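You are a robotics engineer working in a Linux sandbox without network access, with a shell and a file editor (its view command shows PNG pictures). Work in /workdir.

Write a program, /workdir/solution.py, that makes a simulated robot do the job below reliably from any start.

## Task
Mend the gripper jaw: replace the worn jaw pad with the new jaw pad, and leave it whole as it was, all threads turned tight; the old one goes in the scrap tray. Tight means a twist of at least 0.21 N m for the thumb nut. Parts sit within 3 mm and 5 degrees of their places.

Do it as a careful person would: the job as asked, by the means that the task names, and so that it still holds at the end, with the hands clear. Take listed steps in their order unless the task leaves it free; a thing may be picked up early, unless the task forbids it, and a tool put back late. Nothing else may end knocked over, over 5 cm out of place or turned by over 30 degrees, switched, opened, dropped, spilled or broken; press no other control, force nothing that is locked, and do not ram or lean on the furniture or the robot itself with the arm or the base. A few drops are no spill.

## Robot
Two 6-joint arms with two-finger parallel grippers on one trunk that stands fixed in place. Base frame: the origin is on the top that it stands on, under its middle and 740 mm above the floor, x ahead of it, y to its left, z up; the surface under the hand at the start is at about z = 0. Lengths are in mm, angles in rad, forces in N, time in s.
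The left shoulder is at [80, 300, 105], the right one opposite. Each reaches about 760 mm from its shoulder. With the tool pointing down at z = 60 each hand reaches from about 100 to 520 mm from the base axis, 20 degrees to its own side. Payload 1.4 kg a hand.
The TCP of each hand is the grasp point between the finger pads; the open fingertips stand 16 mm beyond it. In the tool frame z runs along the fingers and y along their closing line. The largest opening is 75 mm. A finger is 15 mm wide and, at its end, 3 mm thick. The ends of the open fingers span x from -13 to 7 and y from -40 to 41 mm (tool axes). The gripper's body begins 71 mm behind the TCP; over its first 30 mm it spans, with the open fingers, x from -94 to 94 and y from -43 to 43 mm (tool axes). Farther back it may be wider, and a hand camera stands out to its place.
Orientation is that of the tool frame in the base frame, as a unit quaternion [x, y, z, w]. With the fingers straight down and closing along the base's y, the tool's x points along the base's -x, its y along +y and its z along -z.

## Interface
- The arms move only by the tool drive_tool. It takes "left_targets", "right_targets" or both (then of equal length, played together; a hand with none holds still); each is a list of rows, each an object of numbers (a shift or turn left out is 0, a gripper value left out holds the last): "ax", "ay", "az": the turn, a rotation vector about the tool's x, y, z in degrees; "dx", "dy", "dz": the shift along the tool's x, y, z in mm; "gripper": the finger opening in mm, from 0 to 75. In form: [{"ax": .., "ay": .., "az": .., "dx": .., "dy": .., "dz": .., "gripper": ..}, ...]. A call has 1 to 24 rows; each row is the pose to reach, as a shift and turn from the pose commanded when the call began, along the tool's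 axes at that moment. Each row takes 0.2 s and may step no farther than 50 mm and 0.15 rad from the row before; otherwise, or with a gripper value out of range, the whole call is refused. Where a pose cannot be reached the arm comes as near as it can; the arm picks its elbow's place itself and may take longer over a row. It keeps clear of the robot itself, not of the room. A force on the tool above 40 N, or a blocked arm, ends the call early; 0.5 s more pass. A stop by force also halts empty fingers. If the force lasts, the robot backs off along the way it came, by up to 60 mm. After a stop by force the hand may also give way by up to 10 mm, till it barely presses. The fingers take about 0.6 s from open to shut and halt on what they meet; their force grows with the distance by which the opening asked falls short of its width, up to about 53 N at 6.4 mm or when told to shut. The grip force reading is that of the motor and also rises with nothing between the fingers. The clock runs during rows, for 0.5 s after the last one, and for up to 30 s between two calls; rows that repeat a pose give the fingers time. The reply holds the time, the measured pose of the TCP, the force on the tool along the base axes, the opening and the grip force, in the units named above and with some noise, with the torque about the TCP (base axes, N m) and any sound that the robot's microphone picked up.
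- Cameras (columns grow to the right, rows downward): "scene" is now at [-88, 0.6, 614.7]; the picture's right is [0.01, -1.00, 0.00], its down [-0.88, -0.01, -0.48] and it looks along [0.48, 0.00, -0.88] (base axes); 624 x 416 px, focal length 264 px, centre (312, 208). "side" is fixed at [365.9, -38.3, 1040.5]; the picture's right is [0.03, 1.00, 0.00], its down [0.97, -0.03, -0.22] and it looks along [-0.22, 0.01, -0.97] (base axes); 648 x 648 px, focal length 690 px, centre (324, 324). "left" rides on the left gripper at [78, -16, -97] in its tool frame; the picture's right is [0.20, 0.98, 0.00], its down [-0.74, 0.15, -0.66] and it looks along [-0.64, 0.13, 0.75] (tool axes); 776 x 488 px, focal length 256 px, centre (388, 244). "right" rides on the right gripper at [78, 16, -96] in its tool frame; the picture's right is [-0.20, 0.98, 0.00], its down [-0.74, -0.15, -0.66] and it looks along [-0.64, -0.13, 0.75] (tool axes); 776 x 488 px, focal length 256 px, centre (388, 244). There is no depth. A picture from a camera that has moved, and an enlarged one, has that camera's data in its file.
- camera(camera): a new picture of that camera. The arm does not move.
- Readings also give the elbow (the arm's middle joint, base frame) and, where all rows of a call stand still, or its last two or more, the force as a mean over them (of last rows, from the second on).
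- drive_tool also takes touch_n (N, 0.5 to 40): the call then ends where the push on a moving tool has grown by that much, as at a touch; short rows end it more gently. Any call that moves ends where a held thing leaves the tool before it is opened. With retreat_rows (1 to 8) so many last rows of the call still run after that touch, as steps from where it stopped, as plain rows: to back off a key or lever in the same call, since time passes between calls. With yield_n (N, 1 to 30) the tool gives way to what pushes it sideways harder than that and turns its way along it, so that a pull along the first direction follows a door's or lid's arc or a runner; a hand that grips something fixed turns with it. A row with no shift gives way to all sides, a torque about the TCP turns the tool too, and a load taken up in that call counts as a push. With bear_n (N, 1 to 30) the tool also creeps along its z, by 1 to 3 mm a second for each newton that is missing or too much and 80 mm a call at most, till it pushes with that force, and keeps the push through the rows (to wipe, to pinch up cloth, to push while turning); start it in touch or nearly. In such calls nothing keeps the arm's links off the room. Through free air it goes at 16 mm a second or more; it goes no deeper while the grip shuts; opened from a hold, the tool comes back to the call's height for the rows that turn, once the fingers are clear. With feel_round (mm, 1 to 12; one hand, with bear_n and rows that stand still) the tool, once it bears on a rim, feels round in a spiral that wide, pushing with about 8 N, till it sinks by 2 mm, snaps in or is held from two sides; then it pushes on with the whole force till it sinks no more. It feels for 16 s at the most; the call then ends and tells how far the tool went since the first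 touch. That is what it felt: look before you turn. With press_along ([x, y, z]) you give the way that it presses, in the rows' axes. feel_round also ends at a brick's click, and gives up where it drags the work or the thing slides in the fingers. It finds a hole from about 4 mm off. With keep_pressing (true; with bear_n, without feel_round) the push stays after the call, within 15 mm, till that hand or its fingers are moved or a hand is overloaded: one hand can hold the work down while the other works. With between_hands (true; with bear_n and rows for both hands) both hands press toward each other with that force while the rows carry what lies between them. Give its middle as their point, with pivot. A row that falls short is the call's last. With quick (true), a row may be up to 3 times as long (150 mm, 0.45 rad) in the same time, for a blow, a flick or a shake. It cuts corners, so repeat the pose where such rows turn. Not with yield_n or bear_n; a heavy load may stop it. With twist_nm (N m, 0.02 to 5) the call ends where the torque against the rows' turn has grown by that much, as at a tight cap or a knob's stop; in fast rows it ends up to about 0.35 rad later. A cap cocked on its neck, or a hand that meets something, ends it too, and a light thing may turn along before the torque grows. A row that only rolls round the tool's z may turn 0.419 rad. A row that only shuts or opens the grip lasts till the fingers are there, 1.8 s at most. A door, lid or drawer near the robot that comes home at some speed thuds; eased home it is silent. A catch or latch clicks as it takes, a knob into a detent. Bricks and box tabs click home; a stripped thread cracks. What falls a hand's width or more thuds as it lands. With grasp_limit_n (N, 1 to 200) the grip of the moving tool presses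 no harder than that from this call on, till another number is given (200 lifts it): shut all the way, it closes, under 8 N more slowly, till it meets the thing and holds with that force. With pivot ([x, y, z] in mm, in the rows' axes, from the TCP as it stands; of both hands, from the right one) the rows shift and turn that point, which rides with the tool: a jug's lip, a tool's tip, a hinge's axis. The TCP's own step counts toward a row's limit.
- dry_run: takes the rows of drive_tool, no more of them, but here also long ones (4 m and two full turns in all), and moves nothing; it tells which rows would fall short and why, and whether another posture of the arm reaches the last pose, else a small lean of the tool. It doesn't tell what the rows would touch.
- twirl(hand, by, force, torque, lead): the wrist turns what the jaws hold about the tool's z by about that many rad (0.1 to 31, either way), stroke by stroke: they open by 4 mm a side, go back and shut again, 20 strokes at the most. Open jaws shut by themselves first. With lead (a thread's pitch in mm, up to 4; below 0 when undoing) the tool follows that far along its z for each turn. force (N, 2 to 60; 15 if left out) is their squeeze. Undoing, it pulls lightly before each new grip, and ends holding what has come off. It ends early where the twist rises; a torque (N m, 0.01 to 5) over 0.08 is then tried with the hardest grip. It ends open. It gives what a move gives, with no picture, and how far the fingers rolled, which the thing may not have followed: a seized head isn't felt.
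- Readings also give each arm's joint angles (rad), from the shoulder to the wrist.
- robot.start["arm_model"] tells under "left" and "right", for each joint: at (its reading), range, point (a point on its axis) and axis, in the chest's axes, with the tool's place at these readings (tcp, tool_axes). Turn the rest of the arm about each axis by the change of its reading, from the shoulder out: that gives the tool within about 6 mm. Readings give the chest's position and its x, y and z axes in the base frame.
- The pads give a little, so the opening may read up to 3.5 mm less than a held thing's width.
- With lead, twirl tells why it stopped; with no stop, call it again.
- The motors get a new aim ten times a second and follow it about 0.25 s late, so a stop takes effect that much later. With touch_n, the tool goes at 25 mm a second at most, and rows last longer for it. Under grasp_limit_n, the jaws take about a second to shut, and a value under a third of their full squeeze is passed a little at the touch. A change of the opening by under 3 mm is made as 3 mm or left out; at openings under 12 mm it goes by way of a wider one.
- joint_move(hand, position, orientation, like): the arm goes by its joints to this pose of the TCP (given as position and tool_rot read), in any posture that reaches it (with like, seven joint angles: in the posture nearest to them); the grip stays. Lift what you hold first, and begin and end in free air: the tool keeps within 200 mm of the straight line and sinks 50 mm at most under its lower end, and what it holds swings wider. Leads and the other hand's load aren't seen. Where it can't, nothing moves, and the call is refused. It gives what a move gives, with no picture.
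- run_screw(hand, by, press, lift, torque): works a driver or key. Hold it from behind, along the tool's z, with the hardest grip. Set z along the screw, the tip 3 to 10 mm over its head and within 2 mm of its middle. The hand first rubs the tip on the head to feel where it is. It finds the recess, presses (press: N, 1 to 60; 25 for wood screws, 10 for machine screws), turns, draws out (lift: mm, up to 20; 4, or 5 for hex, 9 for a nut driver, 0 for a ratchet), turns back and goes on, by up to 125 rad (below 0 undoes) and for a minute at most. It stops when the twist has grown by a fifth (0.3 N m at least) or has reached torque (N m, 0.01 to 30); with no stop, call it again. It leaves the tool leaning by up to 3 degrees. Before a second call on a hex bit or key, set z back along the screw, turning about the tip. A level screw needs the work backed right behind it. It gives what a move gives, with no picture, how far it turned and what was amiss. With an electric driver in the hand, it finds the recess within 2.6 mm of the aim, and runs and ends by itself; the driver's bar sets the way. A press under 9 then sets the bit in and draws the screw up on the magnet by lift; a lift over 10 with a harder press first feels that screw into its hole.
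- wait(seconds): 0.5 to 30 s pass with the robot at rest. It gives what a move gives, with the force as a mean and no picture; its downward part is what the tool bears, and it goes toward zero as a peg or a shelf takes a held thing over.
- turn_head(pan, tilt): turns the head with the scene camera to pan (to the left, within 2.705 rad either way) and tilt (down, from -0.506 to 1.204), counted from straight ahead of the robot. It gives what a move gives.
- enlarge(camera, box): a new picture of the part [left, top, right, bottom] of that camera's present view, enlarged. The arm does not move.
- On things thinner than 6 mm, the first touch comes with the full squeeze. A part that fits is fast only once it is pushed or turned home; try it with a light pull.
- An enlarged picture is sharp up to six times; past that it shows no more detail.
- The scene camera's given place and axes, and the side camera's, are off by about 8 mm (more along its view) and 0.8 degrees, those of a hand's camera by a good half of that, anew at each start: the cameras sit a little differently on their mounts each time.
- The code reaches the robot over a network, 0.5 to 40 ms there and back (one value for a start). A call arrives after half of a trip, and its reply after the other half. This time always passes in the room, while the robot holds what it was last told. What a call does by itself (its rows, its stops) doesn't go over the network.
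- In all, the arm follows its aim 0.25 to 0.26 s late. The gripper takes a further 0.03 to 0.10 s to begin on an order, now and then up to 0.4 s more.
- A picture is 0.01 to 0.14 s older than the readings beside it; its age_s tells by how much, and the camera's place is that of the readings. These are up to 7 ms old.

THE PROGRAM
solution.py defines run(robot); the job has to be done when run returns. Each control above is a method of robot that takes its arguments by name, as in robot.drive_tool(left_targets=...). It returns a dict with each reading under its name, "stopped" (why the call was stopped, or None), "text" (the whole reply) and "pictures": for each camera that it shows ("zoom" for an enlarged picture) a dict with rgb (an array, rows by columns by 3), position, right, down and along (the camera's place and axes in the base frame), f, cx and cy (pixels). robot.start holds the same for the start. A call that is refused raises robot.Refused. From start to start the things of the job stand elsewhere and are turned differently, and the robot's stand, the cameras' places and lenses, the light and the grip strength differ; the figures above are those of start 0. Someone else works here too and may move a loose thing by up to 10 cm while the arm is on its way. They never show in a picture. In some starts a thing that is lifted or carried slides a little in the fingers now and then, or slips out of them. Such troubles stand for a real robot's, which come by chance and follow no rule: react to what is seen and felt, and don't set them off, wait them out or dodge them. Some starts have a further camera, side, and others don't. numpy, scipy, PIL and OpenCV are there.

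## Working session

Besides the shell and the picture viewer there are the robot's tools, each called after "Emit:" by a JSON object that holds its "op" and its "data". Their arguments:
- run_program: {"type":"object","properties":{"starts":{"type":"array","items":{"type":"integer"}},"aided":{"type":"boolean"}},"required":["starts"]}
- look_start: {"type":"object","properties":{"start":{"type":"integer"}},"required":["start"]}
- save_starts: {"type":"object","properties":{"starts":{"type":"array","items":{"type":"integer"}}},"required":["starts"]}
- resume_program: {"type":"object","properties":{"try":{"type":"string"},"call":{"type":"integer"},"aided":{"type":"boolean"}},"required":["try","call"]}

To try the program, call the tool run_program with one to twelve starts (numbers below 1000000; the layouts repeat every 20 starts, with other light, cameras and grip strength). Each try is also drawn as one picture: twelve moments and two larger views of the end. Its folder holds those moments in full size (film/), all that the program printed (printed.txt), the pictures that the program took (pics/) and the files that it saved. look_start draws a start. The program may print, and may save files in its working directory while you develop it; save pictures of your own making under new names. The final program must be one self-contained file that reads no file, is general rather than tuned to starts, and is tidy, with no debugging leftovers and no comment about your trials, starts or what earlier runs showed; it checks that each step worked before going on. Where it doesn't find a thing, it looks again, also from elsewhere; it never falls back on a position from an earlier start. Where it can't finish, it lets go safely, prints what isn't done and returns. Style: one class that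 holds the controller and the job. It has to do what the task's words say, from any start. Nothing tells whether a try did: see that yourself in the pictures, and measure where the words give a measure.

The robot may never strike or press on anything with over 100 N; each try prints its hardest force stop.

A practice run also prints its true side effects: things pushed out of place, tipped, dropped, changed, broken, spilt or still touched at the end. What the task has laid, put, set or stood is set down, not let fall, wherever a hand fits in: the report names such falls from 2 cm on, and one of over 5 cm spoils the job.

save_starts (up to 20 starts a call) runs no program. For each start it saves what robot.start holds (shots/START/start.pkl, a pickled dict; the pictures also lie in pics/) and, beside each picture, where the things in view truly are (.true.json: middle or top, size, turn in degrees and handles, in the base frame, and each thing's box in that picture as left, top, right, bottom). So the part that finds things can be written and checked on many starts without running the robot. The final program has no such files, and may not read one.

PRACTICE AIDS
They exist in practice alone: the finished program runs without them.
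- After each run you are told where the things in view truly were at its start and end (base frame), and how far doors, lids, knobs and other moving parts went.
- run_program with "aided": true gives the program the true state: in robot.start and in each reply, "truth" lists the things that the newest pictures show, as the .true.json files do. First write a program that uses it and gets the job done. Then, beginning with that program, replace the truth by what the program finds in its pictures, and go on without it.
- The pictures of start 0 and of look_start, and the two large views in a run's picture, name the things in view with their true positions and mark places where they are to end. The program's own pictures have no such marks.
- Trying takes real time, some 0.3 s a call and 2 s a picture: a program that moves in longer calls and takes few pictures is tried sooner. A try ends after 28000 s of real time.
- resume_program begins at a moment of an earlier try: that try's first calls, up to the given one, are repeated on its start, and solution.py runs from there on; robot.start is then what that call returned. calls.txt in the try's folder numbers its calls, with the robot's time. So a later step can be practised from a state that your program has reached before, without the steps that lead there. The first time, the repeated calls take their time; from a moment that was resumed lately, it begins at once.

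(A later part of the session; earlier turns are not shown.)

Emit:
{"op": "run_program", "data": {"starts": [0,7], "aided": true}}

```text
start 0: the program ran to its end; ended at 1077 s after 783 calls; force stops 0; side effects: none; picture: runs/027_start0/film.png
truly, at the start (base frame, mm): new jaw pad middle [252.0, 298.0, 13.0], turned -57.0 degrees; clamp frame middle [250.0, -30.0, 38.0], turned -90.0 degrees; thumb nut middle [250.0, 60.0, 55.0], turned -90.0 degrees; thumb nut middle [250.0, -120.0, 55.0], turned -90.0 degrees; worn jaw pad middle [250.0, -30.0, 42.0], turned -90.0 degrees; jaw scrap top [260.0, -320.0, 4.0], turned -90.0 degrees; scrap tray middle [260.0, -320.0, 18.0], turned -90.0 degrees; marker pen middle [620.0, 440.0, 9.0], turned -75.0 degrees; leaflet middle [455.0, 8.0, 133.0], turned -86.0 degrees; folding rule middle [620.0, -510.0, 17.0], turned -97.0 degrees
truly, at the end (base frame, mm): new jaw pad middle [252.0, 298.0, 13.0], turned -57.0 degrees; clamp frame middle [382.0, -377.0, 5.0], turned 92.0 degrees; thumb nut middle [185.0, 113.0, 12.0], turned -59.0 degrees; thumb nut middle [152.0, -145.0, 12.0], turned 171.0 degrees; worn jaw pad middle [250.0, -30.0, 42.0], turned -90.0 degrees; jaw scrap top [260.0, -320.0, 4.0], turned -90.0 degrees; scrap tray middle [260.0, -320.0, 18.0], turned -90.0 degrees; marker pen middle [620.0, 440.0, 9.0], turned -75.0 degrees; folding rule middle [620.0, -510.0, 17.0], turned -97.0 degrees
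Trying again: TEST DROP at row 18 of 20.
Trying again: TEST DROP at row 11 of 20.
Trying again: TEST DROP at row 1 of 8.
Trying again: the frame is not where it was.
Trying again: the frame is not where it was.
solution.py:395: RuntimeWarning: overflow encountered in multiply
  away = np.minimum(cv2.distanceTransform(other.astype(np.uint8), cv2.DIST_L2, 3) * 3 / picture['f'], 1)
Trying again: the frame is not where it was.
Trying again: the way with the frame was cut short.
Trying again: the way with the frame was cut short.
Trying again: the way with the frame was cut short.
Trying again: the way with the frame was cut short.
Stopped: the way with the frame was cut short. Not done: frame on the table; worn pad in the tray; new pad home; frame home; left nut home; left nut run down; right nut home; right nut run down; right nut snug; left nut tight; right nut tight

start 7: the program ran to its end; ended at 2078 s after 1448 calls; force stops 0; side effects: none; picture: runs/027_start7/film.png
truly, at the start (base frame, mm): new jaw pad middle [212.0, 393.0, 13.0], turned -170.0 degrees; clamp frame middle [200.0, 70.0, 38.0], turned -90.0 degrees; thumb nut middle [200.0, 160.0, 55.0], turned -90.0 degrees; thumb nut middle [200.0, -20.0, 55.0], turned -90.0 degrees; worn jaw pad middle [200.0, 70.0, 42.0], turned -90.0 degrees; jaw scrap top [210.0, -220.0, 4.0], turned -90.0 degrees; leaflet middle [505.0, 121.0, 133.0], turned -82.0 degrees; folding rule middle [570.0, -410.0, 17.0], turned -97.0 degrees; scrap tray middle [210.0, -220.0, 18.0], turned -90.0 degrees; marker pen middle [570.0, 540.0, 9.0], turned -75.0 degrees
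truly, at the end (base frame, mm): new jaw pad middle [200.0, 70.0, 42.0], turned 90.0 degrees; clamp frame middle [199.0, 70.0, 38.0], turned -90.0 degrees; thumb nut middle [200.0, 160.0, 54.0], turned -173.0 degrees; thumb nut middle [200.0, -20.0, 55.0], turned 16.0 degrees; worn jaw pad middle [211.0, -220.0, 17.0], turned -90.0 degrees; jaw scrap top [210.0, -221.0, 4.0], turned -90.0 degrees; scrap tray middle [210.0, -221.0, 18.0], turned -90.0 degrees; marker pen middle [570.0, 540.0, 9.0], turned -75.0 degrees; folding rule middle [570.0, -410.0, 17.0], turned -97.0 degrees
Trying again: TEST DROP at row 11 of 20.
Trying again: TEST DROP at row 16 of 20.
Trying again: TEST DROP at row 3 of 7.
Trying again: TEST DROP at row 9 of 12.
Trying again: TEST DROP at row 2 of 14.
Trying again: the frame is not where it was.
Trying again: the frame has slipped out of the fingers.
Trying again: the left nut is not where it was.
Trying again: the left nut is not where it was.
The right nut bears 0.59 N m.
The left nut bears 0.40 N m.
The right nut bears 0.43 N m.
Stopped: the tray is not seen in the last look. Not done: left nut home
```

```bash
cd /workdir/runs/027_start0; grep -n ">>>>\|!!!!\|####\|likely" log.txt | cut -c1-220
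```

```text
27:>>>> anchor [240.98 -23.33] [253.57 -29.85] TRUE [([250.0, -30.0, 38.0], -90.0, 0)] [-3.88 -1.41]
32:#### move left nut on the table at call 41
141:!!!! mishap left nut TEST DROP at row 18 of 20
142:#### mishap at call 149
151:      likely 0.6s near [183.  111.   17.5] 0.95 [188. 113.  12.] t152 | 0.89 [190. 114.  15.] t70 | 0.89 [184. 112.  19.] t28 | 0.89 [188. 114.  11.] t162 | 0.88 [187. 109.  14.] t90
155:      likely 0.9s near [187.75 112.91  12.35] 0.88 [186. 113.  19.] t34 | 0.87 [185. 113.  18.] t3 | 0.87 [187. 113.  13.] t144 | 0.86 [182. 114.  15.] t101 | 0.85 [184. 111.  14.] t140
158:      likely 1.0s near [185.76 112.64  18.81] 0.89 [185. 112.  18.] t4 | 0.88 [184. 113.  19.] t23 | 0.87 [185. 110.  13.] t147 | 0.86 [187. 113.  13.] t149 | 0.85 [183. 115.  15.] t103
161:      likely 1.3s near [184.84 112.25  18.  ] 0.89 [185. 112.  19.] t8 | 0.89 [186. 113.  13.] t146 | 0.88 [186. 113.  14.] t146 | 0.88 [185. 113.  19.] t29 | 0.85 [186. 115.  15.] t106
180:>>>> examine [170] left nut True guess [183. 111.] centre [185.79 113.2    9.24] tilt 1 yaw 140 TRUE ([185.0, 113.0, 12.0], -59.0, 0)
189:#### move right nut on the table at call 178
289:!!!! mishap right nut TEST DROP at row 11 of 20
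290:#### mishap at call 277
300:      likely 0.5s near [ 153.  -147.    17.5] 0.87 [ 156. -141.   15.] t98 | 0.86 [ 157. -147.   10.] t164 | 0.85 [ 156. -146.   12.] t151 | 0.84 [ 154. -145.   19.] t35 | 0.84 [ 153. -145.   19.] t26
304:      likely 0.8s near [ 155.6  -141.36   14.83] 0.91 [ 157. -147.   10.] t163 | 0.89 [ 157. -146.   11.] t157 | 0.86 [ 159. -147.   15.] t58 | 0.85 [ 157. -142.   14.] t92 | 0.80 [ 155. -144.   18.] t9
307:      likely 1.1s near [ 157.24 -146.73   10.05] 0.88 [ 158. -147.    8.] t174 | 0.88 [ 158. -148.    8.] t174 | 0.80 [ 157. -144.   15.] t62 | 0.79 [ 154. -148.   13.] t89 | 0.78 [ 159. -149.   15.] t53
310:      likely 1.2s near [ 157.97 -147.41    7.97] 0.85 [ 158. -148.    8.] t172 | 0.85 [ 158. -147.    8.] t174 | 0.79 [ 157. -146.   13.] t57 | 0.78 [ 157. -145.   12.] t61 | 0.78 [ 157. -145.   15.] t59
329:>>>> examine [299] right nut True guess [ 153. -147.] centre [ 157.32 -147.23   11.74] tilt 179 yaw 121 TRUE ([152.0, -145.0, 12.0], 171.0, 180)
338:#### move frame on the table at call 307
341:>>>> grasp frame right margin 10 span 52 at [ 0. -0. 19.] slant 0 tool slant 0 z [-0. -0. -1.] ease 0.34
365:!!!! mishap frame TEST DROP at row 1 of 8
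366:#### mishap at call 332
376:      likely 0.5s near [-60.  -9.   5.] 1.00 [-76. -27.  50.] t88 | 1.00 [-79. -18.  53.] t100 | 1.00 [-78. -25.  51.] t89 | 0.99 [-85. -12.  74.] t28 | 0.99 [-75. -14.  40.] t164
380:      likely 0.8s near [-75.85 -26.69  49.75] 0.69 [-75. -14.  42.] t15 | 0.69 [-75. -12.  35.] t169 | 0.68 [-63.  -4. 510.] t89 | 0.66 [-78.  -8.  57.] t90 | 0.66 [-72.  -5.  58.] t89
383:      likely 1.0s near [-75.19 -13.74  41.59] 0.74 [-85.  -3. 574.] t95 | 0.73 [-84.   7. 576.] t133 | 0.71 [-67. -14. 567.] t128 | 0.70 [-40. -29. 529.] t59 | 0.69 [-24. -37. 509.] t43
398:>>>> examine [351] frame False guess [-60.  -9.] centre [202.83  -2.12   5.  ] tilt 1 yaw 1 TRUE ([250.0, -30.0, 38.0], -90.0, 0)
400:      likely 0.5s near [  66. -312.    5.] 0.85 [  45. -259.  118.] t138 | 0.67 [  27. -264.  144.] t114 | 0.65 [  28. -260.  141.] t84 | 0.64 [  76. -255.  137.] t87 | 0.62 [  41. -266.  131.] t27
405:      likely 0.7s near [  45.24 -259.12  117.9 ] 0.88 [  24. -223.  177.] t124 | 0.85 [  38. -208.  182.] t94 | 0.81 [  28. -218.  162.] t36 | 0.79 [  27. -235.  163.] t63 | 0.75 [  27. -246.  140.] t118
410:      likely 0.9s near [  24.15 -223.41  176.97] 0.94 [  19. -226.  188.] t126 | 0.93 [  25. -223.  188.] t124 | 0.86 [  24. -192.  183.] t91 | 0.84 [  11. -199.  168.] t73 | 0.82 [  30. -215.  163.] t46
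415:      likely 1.1s near [  19.21 -225.73  188.15] 0.94 [  24. -219.  194.] t118 | 0.92 [  24. -223.  187.] t123 | 0.88 [  26. -213.  180.] t69 | 0.87 [  15. -192.  173.] t105 | 0.85 [  30. -208.  171.] t47
433:>>>> examine [366] frame False guess [  66. -312.] centre [202.83  -2.12   5.  ] tilt 1 yaw 1 TRUE ([250.0, -30.0, 38.0], -90.0, 0)
435:      likely 0.5s near [ 51. 294.   5.] 0.85 [ 30. 249. 100.] t38 | 0.85 [ 36. 264.  85.] t149 | 0.82 [ 23. 255. 117.] t61 | 0.72 [ 16. 239. 146.] t112 | 0.71 [ 27. 239. 155.] t102
440:      likely 0.7s near [ 30.04 248.58  99.98] 0.91 [ 18. 217. 175.] t43 | 0.86 [ 21. 219. 176.] t117 | 0.84 [ 22. 227. 170.] t135 | 0.82 [ 12. 227. 167.] t132 | 0.79 [ 21. 204. 163.] t113
445:      likely 1.0s near [ 17.95 217.22 174.79] 0.89 [ 19. 220. 175.] t130 | 0.88 [ 18. 217. 173.] t49 | 0.88 [ 14. 208. 177.] t114 | 0.85 [ 15. 210. 166.] t41 | 0.81 [ 27. 202. 157.] t106
450:      likely 1.3s near [ 18.69 219.91 174.7 ] 0.89 [ 11. 208. 177.] t118 | 0.88 [ 18. 221. 178.] t119 | 0.87 [ 20. 215. 175.] t116 | 0.87 [ 14. 192. 165.] t49 | 0.86 [ 27. 194. 164.] t109
468:>>>> examine [381] frame False guess [ 51. 294.] centre [202.83  -2.12   5.  ] tilt 1 yaw 1 TRUE ([250.0, -30.0, 38.0], -90.0, 0)
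470:      likely 0.5s near [202.83  -2.12   5.  ] 0.93 [209. -45.  81.] t61 | 0.93 [194. -48.  87.] t118 | 0.89 [218. -40.  64.] t119 | 0.78 [210. -17.  67.] t49 | 0.70 [207.  -6.  87.] t120
475:      likely 0.7s near [208.98 -45.42  81.39] 0.82 [207. -22.  60.] t62 | 0.81 [208. -22.  59.] t118 | 0.77 [205. -31.  65.] t118 | 0.68 [218. -35.  59.] t123 | 0.65 [203. -24.  80.] t58
478:      likely 1.1s near [207.13 -21.67  60.07] 0.75 [211. -36.  55.] t117 | 0.73 [217. -43.  58.] t52 | 0.72 [211. -21.  55.] t117 | 0.71 [214. -37.  62.] t127 | 0.43 [231. -34.  61.] t30
482:      likely 1.3s near [211.04 -36.45  54.68] 0.43 [239. -32.  59.] t68 | 0.42 [239. -46.  59.] t112 | 0.41 [239. -34.  59.] t69 | 0.41 [239. -46.  59.] t69 | 0.33 [244. -54.  51.] t142
501:>>>> examine [396] frame True guess [203.  -2.] centre [235.19 -33.2   54.09] tilt 65 yaw 0 TRUE ([250.0, -30.0, 38.0], -90.0, 0)
510:#### move frame on the table at call 404
518:>>>> grasp frame right margin 10 span 10 at [12.36 63.43  5.  ] slant 90 tool slant 38 z [-0.4   0.47 -0.79] ease 0.36
523:!!!! mishap frame the frame is not where it was
524:#### mishap at call 415
534:      likely 0.5s near [-60.  -9.   5.] 1.00 [-79. -18.  53.] t100 | 1.00 [-78. -12.  35.] t172 | 1.00 [-78. -16.  53.] t89 | 1.00 [-80. -13.  58.] t92 | 1.00 [-70. -14.  34.] t3
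537:      likely 0.7s near [-79.04 -17.71  53.13] 0.71 [-70. -13.  29.] t168 | 0.70 [-72. -12.  36.] t15 | 0.70 [-77. -15.  40.] t156 | 0.69 [-77. -14.  38.] t1 | 0.67 [-73. -15.  51.] t91
540:      likely 0.9s near [-70.17 -12.57  29.16] 0.74 [-86.  -4. 573.] t98 | 0.72 [-66.  -9. 565.] t125 | 0.70 [-47. -36. 524.] t117 | 0.69 [-36. -19. 533.] t63 | 0.68 [-23. -40. 499.] t24
555:>>>> examine [433] frame False guess [-60.  -9.] centre [235.19 -33.2   54.09] tilt 65 yaw 0 TRUE ([250.0, -30.0, 38.0], -90.0, 0)
557:      likely 0.5s near [  66. -312.    5.] 0.85 [  46. -256.  121.] t42 | 0.85 [  46. -268.   95.] t144 | 0.81 [  44. -263.   95.] t36 | 0.66 [  71. -252.  143.] t86 | 0.64 [  35. -262.  134.] t158
562:      likely 0.8s near [  46.18 -256.21  120.75] 0.87 [  20. -223.  179.] t116 | 0.87 [  28. -230.  174.] t132 | 0.82 [  33. -221.  172.] t61 | 0.79 [  31. -218.  156.] t42 | 0.75 [  39. -211.  153.] t75
567:      likely 1.0s near [  20.44 -223.12  178.64] 0.94 [  19. -225.  189.] t125 | 0.93 [  23. -216.  192.] t109 | 0.85 [  20. -193.  175.] t100 | 0.84 [  31. -215.  168.] t48 | 0.84 [  29. -202.  163.] t60
572:      likely 1.2s near [  18.63 -224.78  188.87] 0.94 [  16. -224.  194.] t120 | 0.92 [  23. -224.  188.] t121 | 0.88 [  21. -188.  179.] t92 | 0.87 [  30. -203.  166.] t71 | 0.85 [  29. -202.  167.] t47
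590:>>>> examine [448] frame False guess [  66. -312.] centre [235.19 -33.2   54.09] tilt 65 yaw 0 TRUE ([250.0, -30.0, 38.0], -90.0, 0)
592:      likely 0.5s near [ 51. 291.   5.] 0.85 [ 19. 239. 133.] t69 | 0.85 [ 34. 252. 109.] t142 | 0.82 [ 22. 253. 115.] t65 | 0.73 [ 17. 236. 154.] t89 | 0.67 [ 18. 244. 141.] t115
597:      likely 0.7s near [ 19.11 239.27 132.69] 0.93 [ 14. 213. 185.] t123 | 0.89 [ 20. 226. 178.] t133 | 0.87 [ 17. 215. 172.] t52 | 0.83 [  7. 213. 171.] t102 | 0.83 [ 21. 222. 166.] t44
602:      likely 1.0s near [ 14.18 212.82 185.16] 0.94 [ 25. 194. 179.] t96 | 0.93 [ 16. 217. 183.] t130 | 0.89 [ 11. 218. 175.] t45 | 0.88 [ 18. 212. 171.] t44 | 0.85 [ 19. 221. 169.] t57
607:      likely 1.0s near [ 25.14 194.19 178.62] 0.88 [ 21. 191. 173.] t78 | 0.87 [ 21. 192. 171.] t114 | 0.87 [ 14. 210. 171.] t45 | 0.87 [ 17. 183. 170.] t124 | 0.83 [ 19. 194. 153.] t52
625:>>>> examine [463] frame False guess [ 51. 291.] centre [235.19 -33.2   54.09] tilt 65 yaw 0 TRUE ([250.0, -30.0, 38.0], -90.0, 0)
627:      likely 0.5s near [235.19 -33.2   54.09] 0.91 [211. -38.  78.] t120 | 0.90 [221. -35.  59.] t60 | 0.89 [217. -49.  65.] t61 | 0.87 [209. -47.  81.] t119 | 0.79 [210. -52.  70.] t119
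633:      likely 0.7s near [210.58 -37.82  77.8 ] 0.85 [218. -37.  65.] t121 | 0.82 [216. -22.  66.] t60 | 0.80 [215. -37.  68.] t120 | 0.40 [232. -23.  78.] t22 | 0.37 [238.  -7.  60.] t177
636:      likely 1.0s near [217.6  -36.95  64.78] 0.79 [217. -36.  65.] t59 | 0.78 [218. -41.  62.] t120 | 0.77 [220. -35.  59.] t119 | 0.43 [242. -63.  57.] t151 | 0.39 [241. -21.  64.] t4
640:      likely 1.3s near [217.08 -36.26  65.3 ] 0.41 [242. -17.  56.] t61 | 0.40 [242. -20.  56.] t119 | 0.40 [242. -61.  55.] t118 | 0.33 [240. -37.  61.] t48 | 0.32 [252. -65.  46.] t163
659:>>>> examine [480] frame True guess [240. -33.] centre [242.83 -28.16  52.45] tilt 69 yaw 21 TRUE ([250.0, -30.0, 38.0], -90.0, 0)
663:      likely 0.6s near [276. -33.  13.] 0.78 [216. -25. 108.] t122 | 0.59 [216. -24. 107.] t121 | 0.59 [216. -27. 111.] t58 | 0.57 [225. -29.  92.] t60 | 0.43 [216. -15. 106.] t122
668:      likely 0.8s near [216.24 -24.61 107.91] 1.00 [209. -28. 121.] t58 | 0.99 [204. -29. 128.] t122 | 0.95 [204. -27. 128.] t122 | 0.88 [215. -30. 113.] t57 | 0.73 [227. -22.  89.] t60
673:      likely 1.1s near [209.43 -27.94 121.2 ] 1.00 [211. -34. 121.] t58 | 0.98 [204. -28. 128.] t122 | 0.97 [204. -28. 127.] t122 | 0.87 [215. -20. 111.] t58 | 0.82 [225. -17.  95.] t58
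678:      likely 1.2s near [210.66 -33.63 121.13] 0.97 [204. -28. 127.] t122 | 0.94 [207. -29. 124.] t122 | 0.91 [211. -28. 135.] t53 | 0.90 [214. -25. 112.] t60 | 0.89 [216. -26. 110.] t60
696:>>>> examine [498] worn pad False guess [276. -33.] centre [253.57 -29.85  42.  ] tilt 0 yaw 1 TRUE ([250.0, -30.0, 42.0], -90.0, 0)
698:      likely 0.5s near [ 615. -576.   13.] 0.54 [ 620. -526.   24.] t39 | 0.49 [ 613. -528.   28.] t35 | 0.48 [ 617. -537.   25.] t38 | 0.45 [ 619. -545.   20.] t141 | 0.44 [ 618. -548.   21.] t141
703:>>>> examine [500] worn pad True guess [ 615. -576.] centre [ 619.69 -525.63   23.04] tilt 39 yaw -6 TRUE ([250.0, -30.0, 42.0], -90.0, 0)
710:#### move frame on the table at call 506
713:>>>> grasp frame left margin 10 span 10 at [13.16  4.79  5.  ] slant 90 tool slant 34 z [-0.3  -0.47 -0.83] ease 0.36
719:!!!! mishap frame the frame is not where it was
720:#### mishap at call 513
729:      likely 0.5s near [-60. -15.   5.] 1.00 [-95.  -8.  47.] t85 | 1.00 [-82. -13.  55.] t94 | 1.00 [-83. -19.  53.] t93 | 1.00 [-85. -18.  38.] t167 | 1.00 [-72. -15.  40.] t16
734:      likely 0.8s near [-95.    -8.07  47.37] 0.71 [-74. -16.  36.] t13 | 0.70 [-75. -14.  37.] t168 | 0.69 [-76. -14.  39.] t4 | 0.68 [-73.  -5.  51.] t89 | 0.67 [-73.  -8.  52.] t87
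737:      likely 1.0s near [-74.24 -15.6   36.09] 0.76 [-100.   -6.  576.] t102 | 0.73 [-88. -41. 571.] t116 | 0.72 [-67. -10. 565.] t133 | 0.71 [-82. -65. 559.] t29 | 0.70 [-59. -39. 531.] t62
752:>>>> examine [532] frame False guess [-60. -15.] centre [242.83 -28.16  52.45] tilt 69 yaw 21 TRUE ([250.0, -30.0, 38.0], -90.0, 0)
754:      likely 0.5s near [  66. -312.    5.] 0.85 [  41. -261.  107.] t38 | 0.84 [  43. -260.  114.] t142 | 0.80 [  46. -270.   90.] t113 | 0.67 [  28. -252.  153.] t104 | 0.63 [  76. -255.  135.] t86
759:      likely 0.7s near [  41.19 -261.19  106.8 ] 0.87 [  32. -238.  178.] t135 | 0.87 [  20. -215.  184.] t104 | 0.83 [  34. -236.  170.] t141 | 0.80 [  27. -207.  168.] t43 | 0.79 [  27. -221.  161.] t43
764:      likely 1.0s near [  31.92 -238.15  178.41] 0.94 [  27. -223.  189.] t126 | 0.93 [  29. -220.  187.] t125 | 0.86 [  29. -226.  169.] t42 | 0.84 [  28. -201.  167.] t77 | 0.81 [  25. -198.  152.] t83
769:      likely 1.2s near [  27.14 -222.67  188.53] 0.93 [  30. -212.  190.] t118 | 0.92 [  24. -219.  188.] t127 | 0.86 [  23. -204.  169.] t73 | 0.86 [  22. -188.  174.] t95 | 0.84 [  31. -207.  161.] t40
787:>>>> examine [547] frame False guess [  66. -312.] centre [242.83 -28.16  52.45] tilt 69 yaw 21 TRUE ([250.0, -30.0, 38.0], -90.0, 0)
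789:      likely 0.5s near [ 51. 288.   5.] 0.85 [ 28. 248. 103.] t50 | 0.85 [ 33. 255.  91.] t149 | 0.78 [ 23. 249. 113.] t71 | 0.71 [ 18. 235. 156.] t94 | 0.65 [ 18. 248. 139.] t100
794:      likely 0.8s near [ 27.85 248.16 102.91] 0.94 [ 18. 215. 181.] t47 | 0.85 [ 22. 214. 175.] t114 | 0.85 [ 22. 225. 171.] t135 | 0.82 [ 19. 221. 169.] t110 | 0.77 [ 22. 194. 160.] t118
799:      likely 0.9s near [ 17.56 215.03 181.2 ] 0.95 [ 20. 203. 183.] t110 | 0.89 [ 19. 213. 174.] t136 | 0.88 [  7. 201. 176.] t97 | 0.85 [  7. 199. 164.] t79 | 0.82 [ 24. 202. 156.] t38
804:      likely 1.3s near [ 19.64 202.79 182.73] 0.91 [ 15. 197. 179.] t64 | 0.90 [ 13. 198. 180.] t108 | 0.90 [ 20. 206. 181.] t112 | 0.87 [ 15. 196. 167.] t89 | 0.86 [ 24. 186. 157.] t111
822:>>>> examine [562] frame False guess [ 51. 288.] centre [242.83 -28.16  52.45] tilt 69 yaw 21 TRUE ([250.0, -30.0, 38.0], -90.0, 0)
824:      likely 0.5s near [242.83 -28.16  52.45] 0.88 [221. -51.  59.] t61 | 0.88 [208. -38.  82.] t119 | 0.84 [215. -20.  69.] t62 | 0.84 [211. -42.  66.] t119 | 0.47 [236. -36.  66.] t165
828:      likely 0.8s near [220.94 -51.35  58.73] 0.78 [219. -20.  61.] t60 | 0.77 [218. -38.  65.] t120 | 0.77 [218. -38.  64.] t119 | 0.74 [216. -10.  67.] t61 | 0.52 [252. -31.  39.] t1
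831:      likely 1.0s near [219.4  -19.76  60.97] 0.75 [221. -43.  59.] t120 | 0.74 [217. -39.  66.] t60 | 0.73 [221. -21.  59.] t119 | 0.46 [252.   1.  40.] t2 | 0.41 [247. -33.  50.] t174
834:      likely 1.3s near [221.22 -43.36  58.52] 0.51 [253. -59.  39.] t178 | 0.51 [253. -61.  39.] t178 | 0.50 [253. -31.  38.] t1 | 0.38 [243. -48.  55.] t59 | 0.34 [263. -51.  57.] t57
853:>>>> examine [576] frame True guess [248. -28.] centre [254.43 -29.33  41.59] tilt 5 yaw 2 TRUE ([250.0, -30.0, 38.0], -90.0, 0)
857:      likely 0.6s near [276. -33.  13.] 0.86 [233. -29.  77.] t117 | 0.84 [233. -27.  83.] t59 | 0.83 [235. -25.  81.] t58 | 0.83 [229. -30.  84.] t119 | 0.69 [232. -29.  81.] t61
862:      likely 1.0s near [232.56 -29.18  77.3 ] 0.73 [233. -28.  77.] t116 | 0.60 [240. -29.  67.] t120 | 0.55 [243. -27.  64.] t116 | 0.50 [244. -27.  75.] t73 | 0.49 [245. -29.  71.] t73
866:      likely 1.1s near [233.14 -27.66  77.34] 0.68 [234. -29.  77.] t115 | 0.63 [239. -26.  79.] t111 | 0.51 [244. -27.  73.] t71 | 0.48 [245. -28.  70.] t71 | 0.48 [246. -27.  67.] t69
869:      likely 1.6s near [234.32 -29.03  77.47] 0.65 [238. -27.  79.] t112 | 0.54 [245. -28.  64.] t114 | 0.49 [243. -29.  75.] t72 | 0.48 [245. -30.  71.] t68 | 0.46 [248. -25.  64.] t68
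887:>>>> examine [594] worn pad False guess [276. -33.] centre [ 619.69 -525.63   23.04] tilt 39 yaw -6 TRUE ([250.0, -30.0, 42.0], -90.0, 0)
889:      likely 0.6s near [ 615. -579.   13.] 0.52 [ 616. -523.   27.] t38 | 0.47 [ 623. -525.   19.] t142 | 0.46 [ 601. -536.   38.] t39 | 0.42 [ 621. -546.   19.] t141 | 0.25 [ 625. -534.   25.] t64
894:>>>> examine [596] worn pad False guess [ 615. -579.] centre [ 619.69 -525.63   23.04] tilt 39 yaw -6 TRUE ([250.0, -30.0, 42.0], -90.0, 0)
896:      likely 0.6s near [ 222. -345.   13.] 0.31 [ 215. -321.   33.] t65 | 0.15 [ 226. -368.   56.] t47 | -0.01 [ 226. -359.   48.] t88 | -0.06 [ 249. -373.   46.] t60 | -0.13 [ 260. -377.   32.] t160
900:      likely 0.9s near [ 214.75 -320.93   33.02] -0.06 [ 265. -383.   48.] t127 | -0.12 [ 263. -313.   35.] t110 | -0.14 [ 248. -355.   54.] t34 | -0.17 [ 231. -332.   29.] t54 | -0.20 [ 246. -360.   30.] t59
902:>>>> examine [602] worn pad False guess [ 222. -345.] centre [ 619.69 -525.63   23.04] tilt 39 yaw -6 TRUE ([250.0, -30.0, 42.0], -90.0, 0)
904:      likely 0.6s near [ 619.69 -525.63   23.04] 0.51 [ 616. -503.   28.] t39 | 0.48 [ 616. -517.   28.] t39 | 0.46 [ 625. -478.   23.] t39 | 0.44 [ 625. -473.   22.] t142 | 0.40 [ 603. -530.   34.] t141
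908:      likely 0.9s near [ 615.97 -503.19   28.12] 0.24 [ 609. -503.   34.] t39 | 0.24 [ 615. -509.   25.] t38 | 0.22 [ 620. -458.   25.] t40 | 0.22 [ 626. -503.   18.] t141 | 0.21 [ 623. -519.   19.] t141
912:      likely 1.2s near [ 608.76 -503.15   33.9 ] 0.16 [ 616. -456.   31.] t41 | 0.16 [ 607. -437.   39.] t42 | 0.16 [ 617. -471.   28.] t43 | 0.12 [ 624. -453.   22.] t135 | 0.12 [ 623. -444.   23.] t136
916:      likely 1.5s near [ 615.62 -455.81   30.59] 0.12 [ 626. -451.   25.] t39 | 0.11 [ 621. -451.   26.] t43 | 0.09 [ 613. -461.   30.] t137 | 0.09 [ 623. -445.   23.] t136 | 0.07 [ 633. -438.   26.] t37
934:>>>> examine [614] worn pad False guess [ 612. -525.] centre [ 619.69 -525.63   23.04] tilt 39 yaw -6 TRUE ([250.0, -30.0, 42.0], -90.0, 0)
941:#### move frame on the table at call 620
944:>>>> grasp frame left margin 10 span 52 at [-0.  0. 19.] slant 0 tool slant 5 z [ 0.09 -0.02 -1.  ] ease 0.32
952:!!!! mishap frame the frame is not where it was
953:#### mishap at call 629
963:      likely 0.5s near [-60. -15.   5.] 1.00 [-91.  -7.  49.] t98 | 1.00 [-89. -18.  49.] t92 | 1.00 [-84. -21.  52.] t92 | 1.00 [-74. -17.  42.] t8 | 1.00 [-76. -14.  37.] t177
967:      likely 0.8s near [-91.35  -7.19  49.38] 0.70 [-76. -13.  36.] t11 | 0.70 [-75. -14.  34.] t169 | 0.70 [-77. -12.  35.] t9 | 0.68 [-71.  -5.  51.] t91 | 0.67 [-73. -13.  50.] t89
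970:      likely 0.9s near [-75.57 -13.13  35.97] 0.76 [-102.   -6.  575.] t100 | 0.74 [-80. -23. 578.] t124 | 0.72 [-66.  -9. 563.] t136 | 0.71 [-71. -10. 557.] t35 | 0.70 [-41. -28. 529.] t60
985:>>>> examine [648] frame False guess [-60. -15.] centre [253.84 -27.25  40.93] tilt 6 yaw 2 TRUE ([250.0, -30.0, 38.0], -90.0, 0)
987:      likely 0.5s near [  66. -315.    5.] 0.85 [  48. -277.  106.] t51 | 0.84 [  47. -267.   91.] t148 | 0.78 [  46. -269.   96.] t115 | 0.65 [  30. -257.  142.] t106 | 0.63 [  77. -257.  136.] t86
992:      likely 0.7s near [  47.72 -277.41  105.56] 0.81 [  34. -232.  168.] t55 | 0.80 [  30. -219.  160.] t35 | 0.79 [  25. -229.  174.] t89 | 0.76 [  35. -219.  156.] t54 | 0.75 [  31. -250.  152.] t148
997:      likely 1.0s near [  34.47 -231.58  167.84] 0.94 [  26. -227.  187.] t127 | 0.90 [  29. -226.  181.] t133 | 0.85 [  29. -204.  168.] t69 | 0.84 [  33. -212.  163.] t44 | 0.83 [  21. -186.  169.] t100
1002:      likely 1.2s near [  25.71 -226.65  186.61] 0.93 [  26. -228.  186.] t127 | 0.93 [  25. -227.  186.] t126 | 0.88 [  20. -188.  176.] t97 | 0.88 [  19. -194.  165.] t75 | 0.87 [  32. -217.  171.] t48
1020:>>>> examine [663] frame False guess [  66. -315.] centre [253.84 -27.25  40.93] tilt 6 yaw 2 TRUE ([250.0, -30.0, 38.0], -90.0, 0)
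1022:      likely 0.4s near [ 51. 288.   5.] 0.85 [ 31. 249. 105.] t38 | 0.85 [ 28. 239. 122.] t134 | 0.75 [ 21. 263. 116.] t64 | 0.71 [ 19. 236. 154.] t90 | 0.68 [ 20. 242. 149.] t109
1027:      likely 0.6s near [ 30.73 249.37 105.21] 0.90 [ 19. 213. 176.] t47 | 0.90 [ 12. 223. 175.] t43 | 0.86 [ 23. 223. 172.] t139 | 0.79 [ 17. 201. 161.] t93 | 0.75 [ 21. 205. 150.] t113
1032:      likely 0.9s near [ 19.08 213.24 175.78] 0.90 [ 17. 219. 177.] t133 | 0.89 [ 18. 212. 174.] t136 | 0.89 [ 15. 213. 173.] t43 | 0.86 [  6. 189. 170.] t83 | 0.84 [ 16. 216. 160.] t34
1037:      likely 1.2s near [ 17.15 219.08 176.79] 0.91 [ 18. 211. 179.] t131 | 0.90 [ 12. 207. 179.] t122 | 0.89 [ 12. 213. 177.] t111 | 0.85 [ 21. 189. 160.] t54 | 0.82 [ 13. 177. 143.] t82
1055:>>>> examine [678] frame False guess [ 51. 288.] centre [253.84 -27.25  40.93] tilt 6 yaw 2 TRUE ([250.0, -30.0, 38.0], -90.0, 0)
1057:      likely 0.4s near [253.84 -27.25  40.93] 0.92 [210. -46.  80.] t119 | 0.89 [220. -40.  62.] t120 | 0.87 [211. -38.  77.] t62 | 0.82 [214. -10.  70.] t61 | 0.57 [253. -31.  39.] t179
1062:      likely 0.7s near [209.65 -45.77  79.7 ] 0.78 [220. -17.  60.] t119 | 0.74 [221. -15.  59.] t61 | 0.73 [221.  -9.  59.] t61 | 0.54 [252. -31.  40.] t1 | 0.51 [251. -62.  41.] t175
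1065:      likely 1.0s near [220.37 -17.47  59.56] 0.71 [221. -21.  59.] t62 | 0.71 [221. -17.  58.] t118 | 0.70 [221. -36.  60.] t118 | 0.48 [252.   1.  38.] t1 | 0.42 [245. -33.  55.] t171
1068:      likely 1.1s near [220.65 -21.05  59.05] 0.51 [253. -31.  38.] t180 | 0.50 [253. -45.  38.] t1 | 0.49 [253. -45.  39.] t179 | 0.47 [252.  -1.  39.] t0 | 0.34 [243. -16.  56.] t122
1087:>>>> examine [693] frame True guess [254. -27.] centre [254.69 -29.21  41.76] tilt 6 yaw 2 TRUE ([250.0, -30.0, 38.0], -90.0, 0)
1091:      likely 0.5s near [276. -33.  13.] 0.88 [232. -29.  85.] t57 | 0.85 [232. -30.  77.] t119 | 0.79 [234. -31.  75.] t121 | 0.74 [236. -28.  78.] t58 | 0.52 [240. -31.  66.] t119
1096:      likely 0.8s near [231.92 -29.12  84.56] 0.72 [233. -28.  78.] t116 | 0.72 [233. -28.  78.] t116 | 0.50 [245. -24.  74.] t76 | 0.46 [246. -37.  66.] t69 | 0.44 [243. -33.  76.] t72
1100:      likely 1.2s near [233.27 -28.2   78.15] 0.66 [233. -28.  78.] t116 | 0.58 [237. -27.  78.] t112 | 0.47 [245. -29.  74.] t70 | 0.47 [244. -29.  74.] t73 | 0.45 [247. -36.  66.] t68
1104:      likely 1.5s near [233.15 -27.65  77.83] 0.66 [238. -27.  80.] t112 | 0.63 [239. -27.  78.] t111 | 0.48 [244. -30.  72.] t70 | 0.45 [246. -37.  66.] t70 | 0.44 [247. -35.  66.] t68
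1124:>>>> examine [714] worn pad True guess [276. -33.] centre [240.65 -31.99  79.92] tilt 111 yaw -111 TRUE ([250.0, -30.0, 42.0], -90.0, 0)
1131:#### move frame on the table at call 720
1134:>>>> grasp frame right margin 10 span 52 at [ -0.   -32.78  20.76] slant 10 tool slant 10 z [ 0.09  0.15 -0.99] ease 0.36
1161:!!!! mishap frame the way with the frame was cut short
1162:#### mishap at call 747
1168:#### move frame on the table at call 751
1173:!!!! mishap frame the way with the frame was cut short
1174:#### mishap at call 754
1180:#### move frame on the table at call 758
1185:!!!! mishap frame the way with the frame was cut short
1186:#### mishap at call 761
1192:#### move frame on the table at call 765
1198:!!!! mishap frame the way with the frame was cut short
1199:#### mishap at call 769
1205:#### move frame on the table at call 773
```

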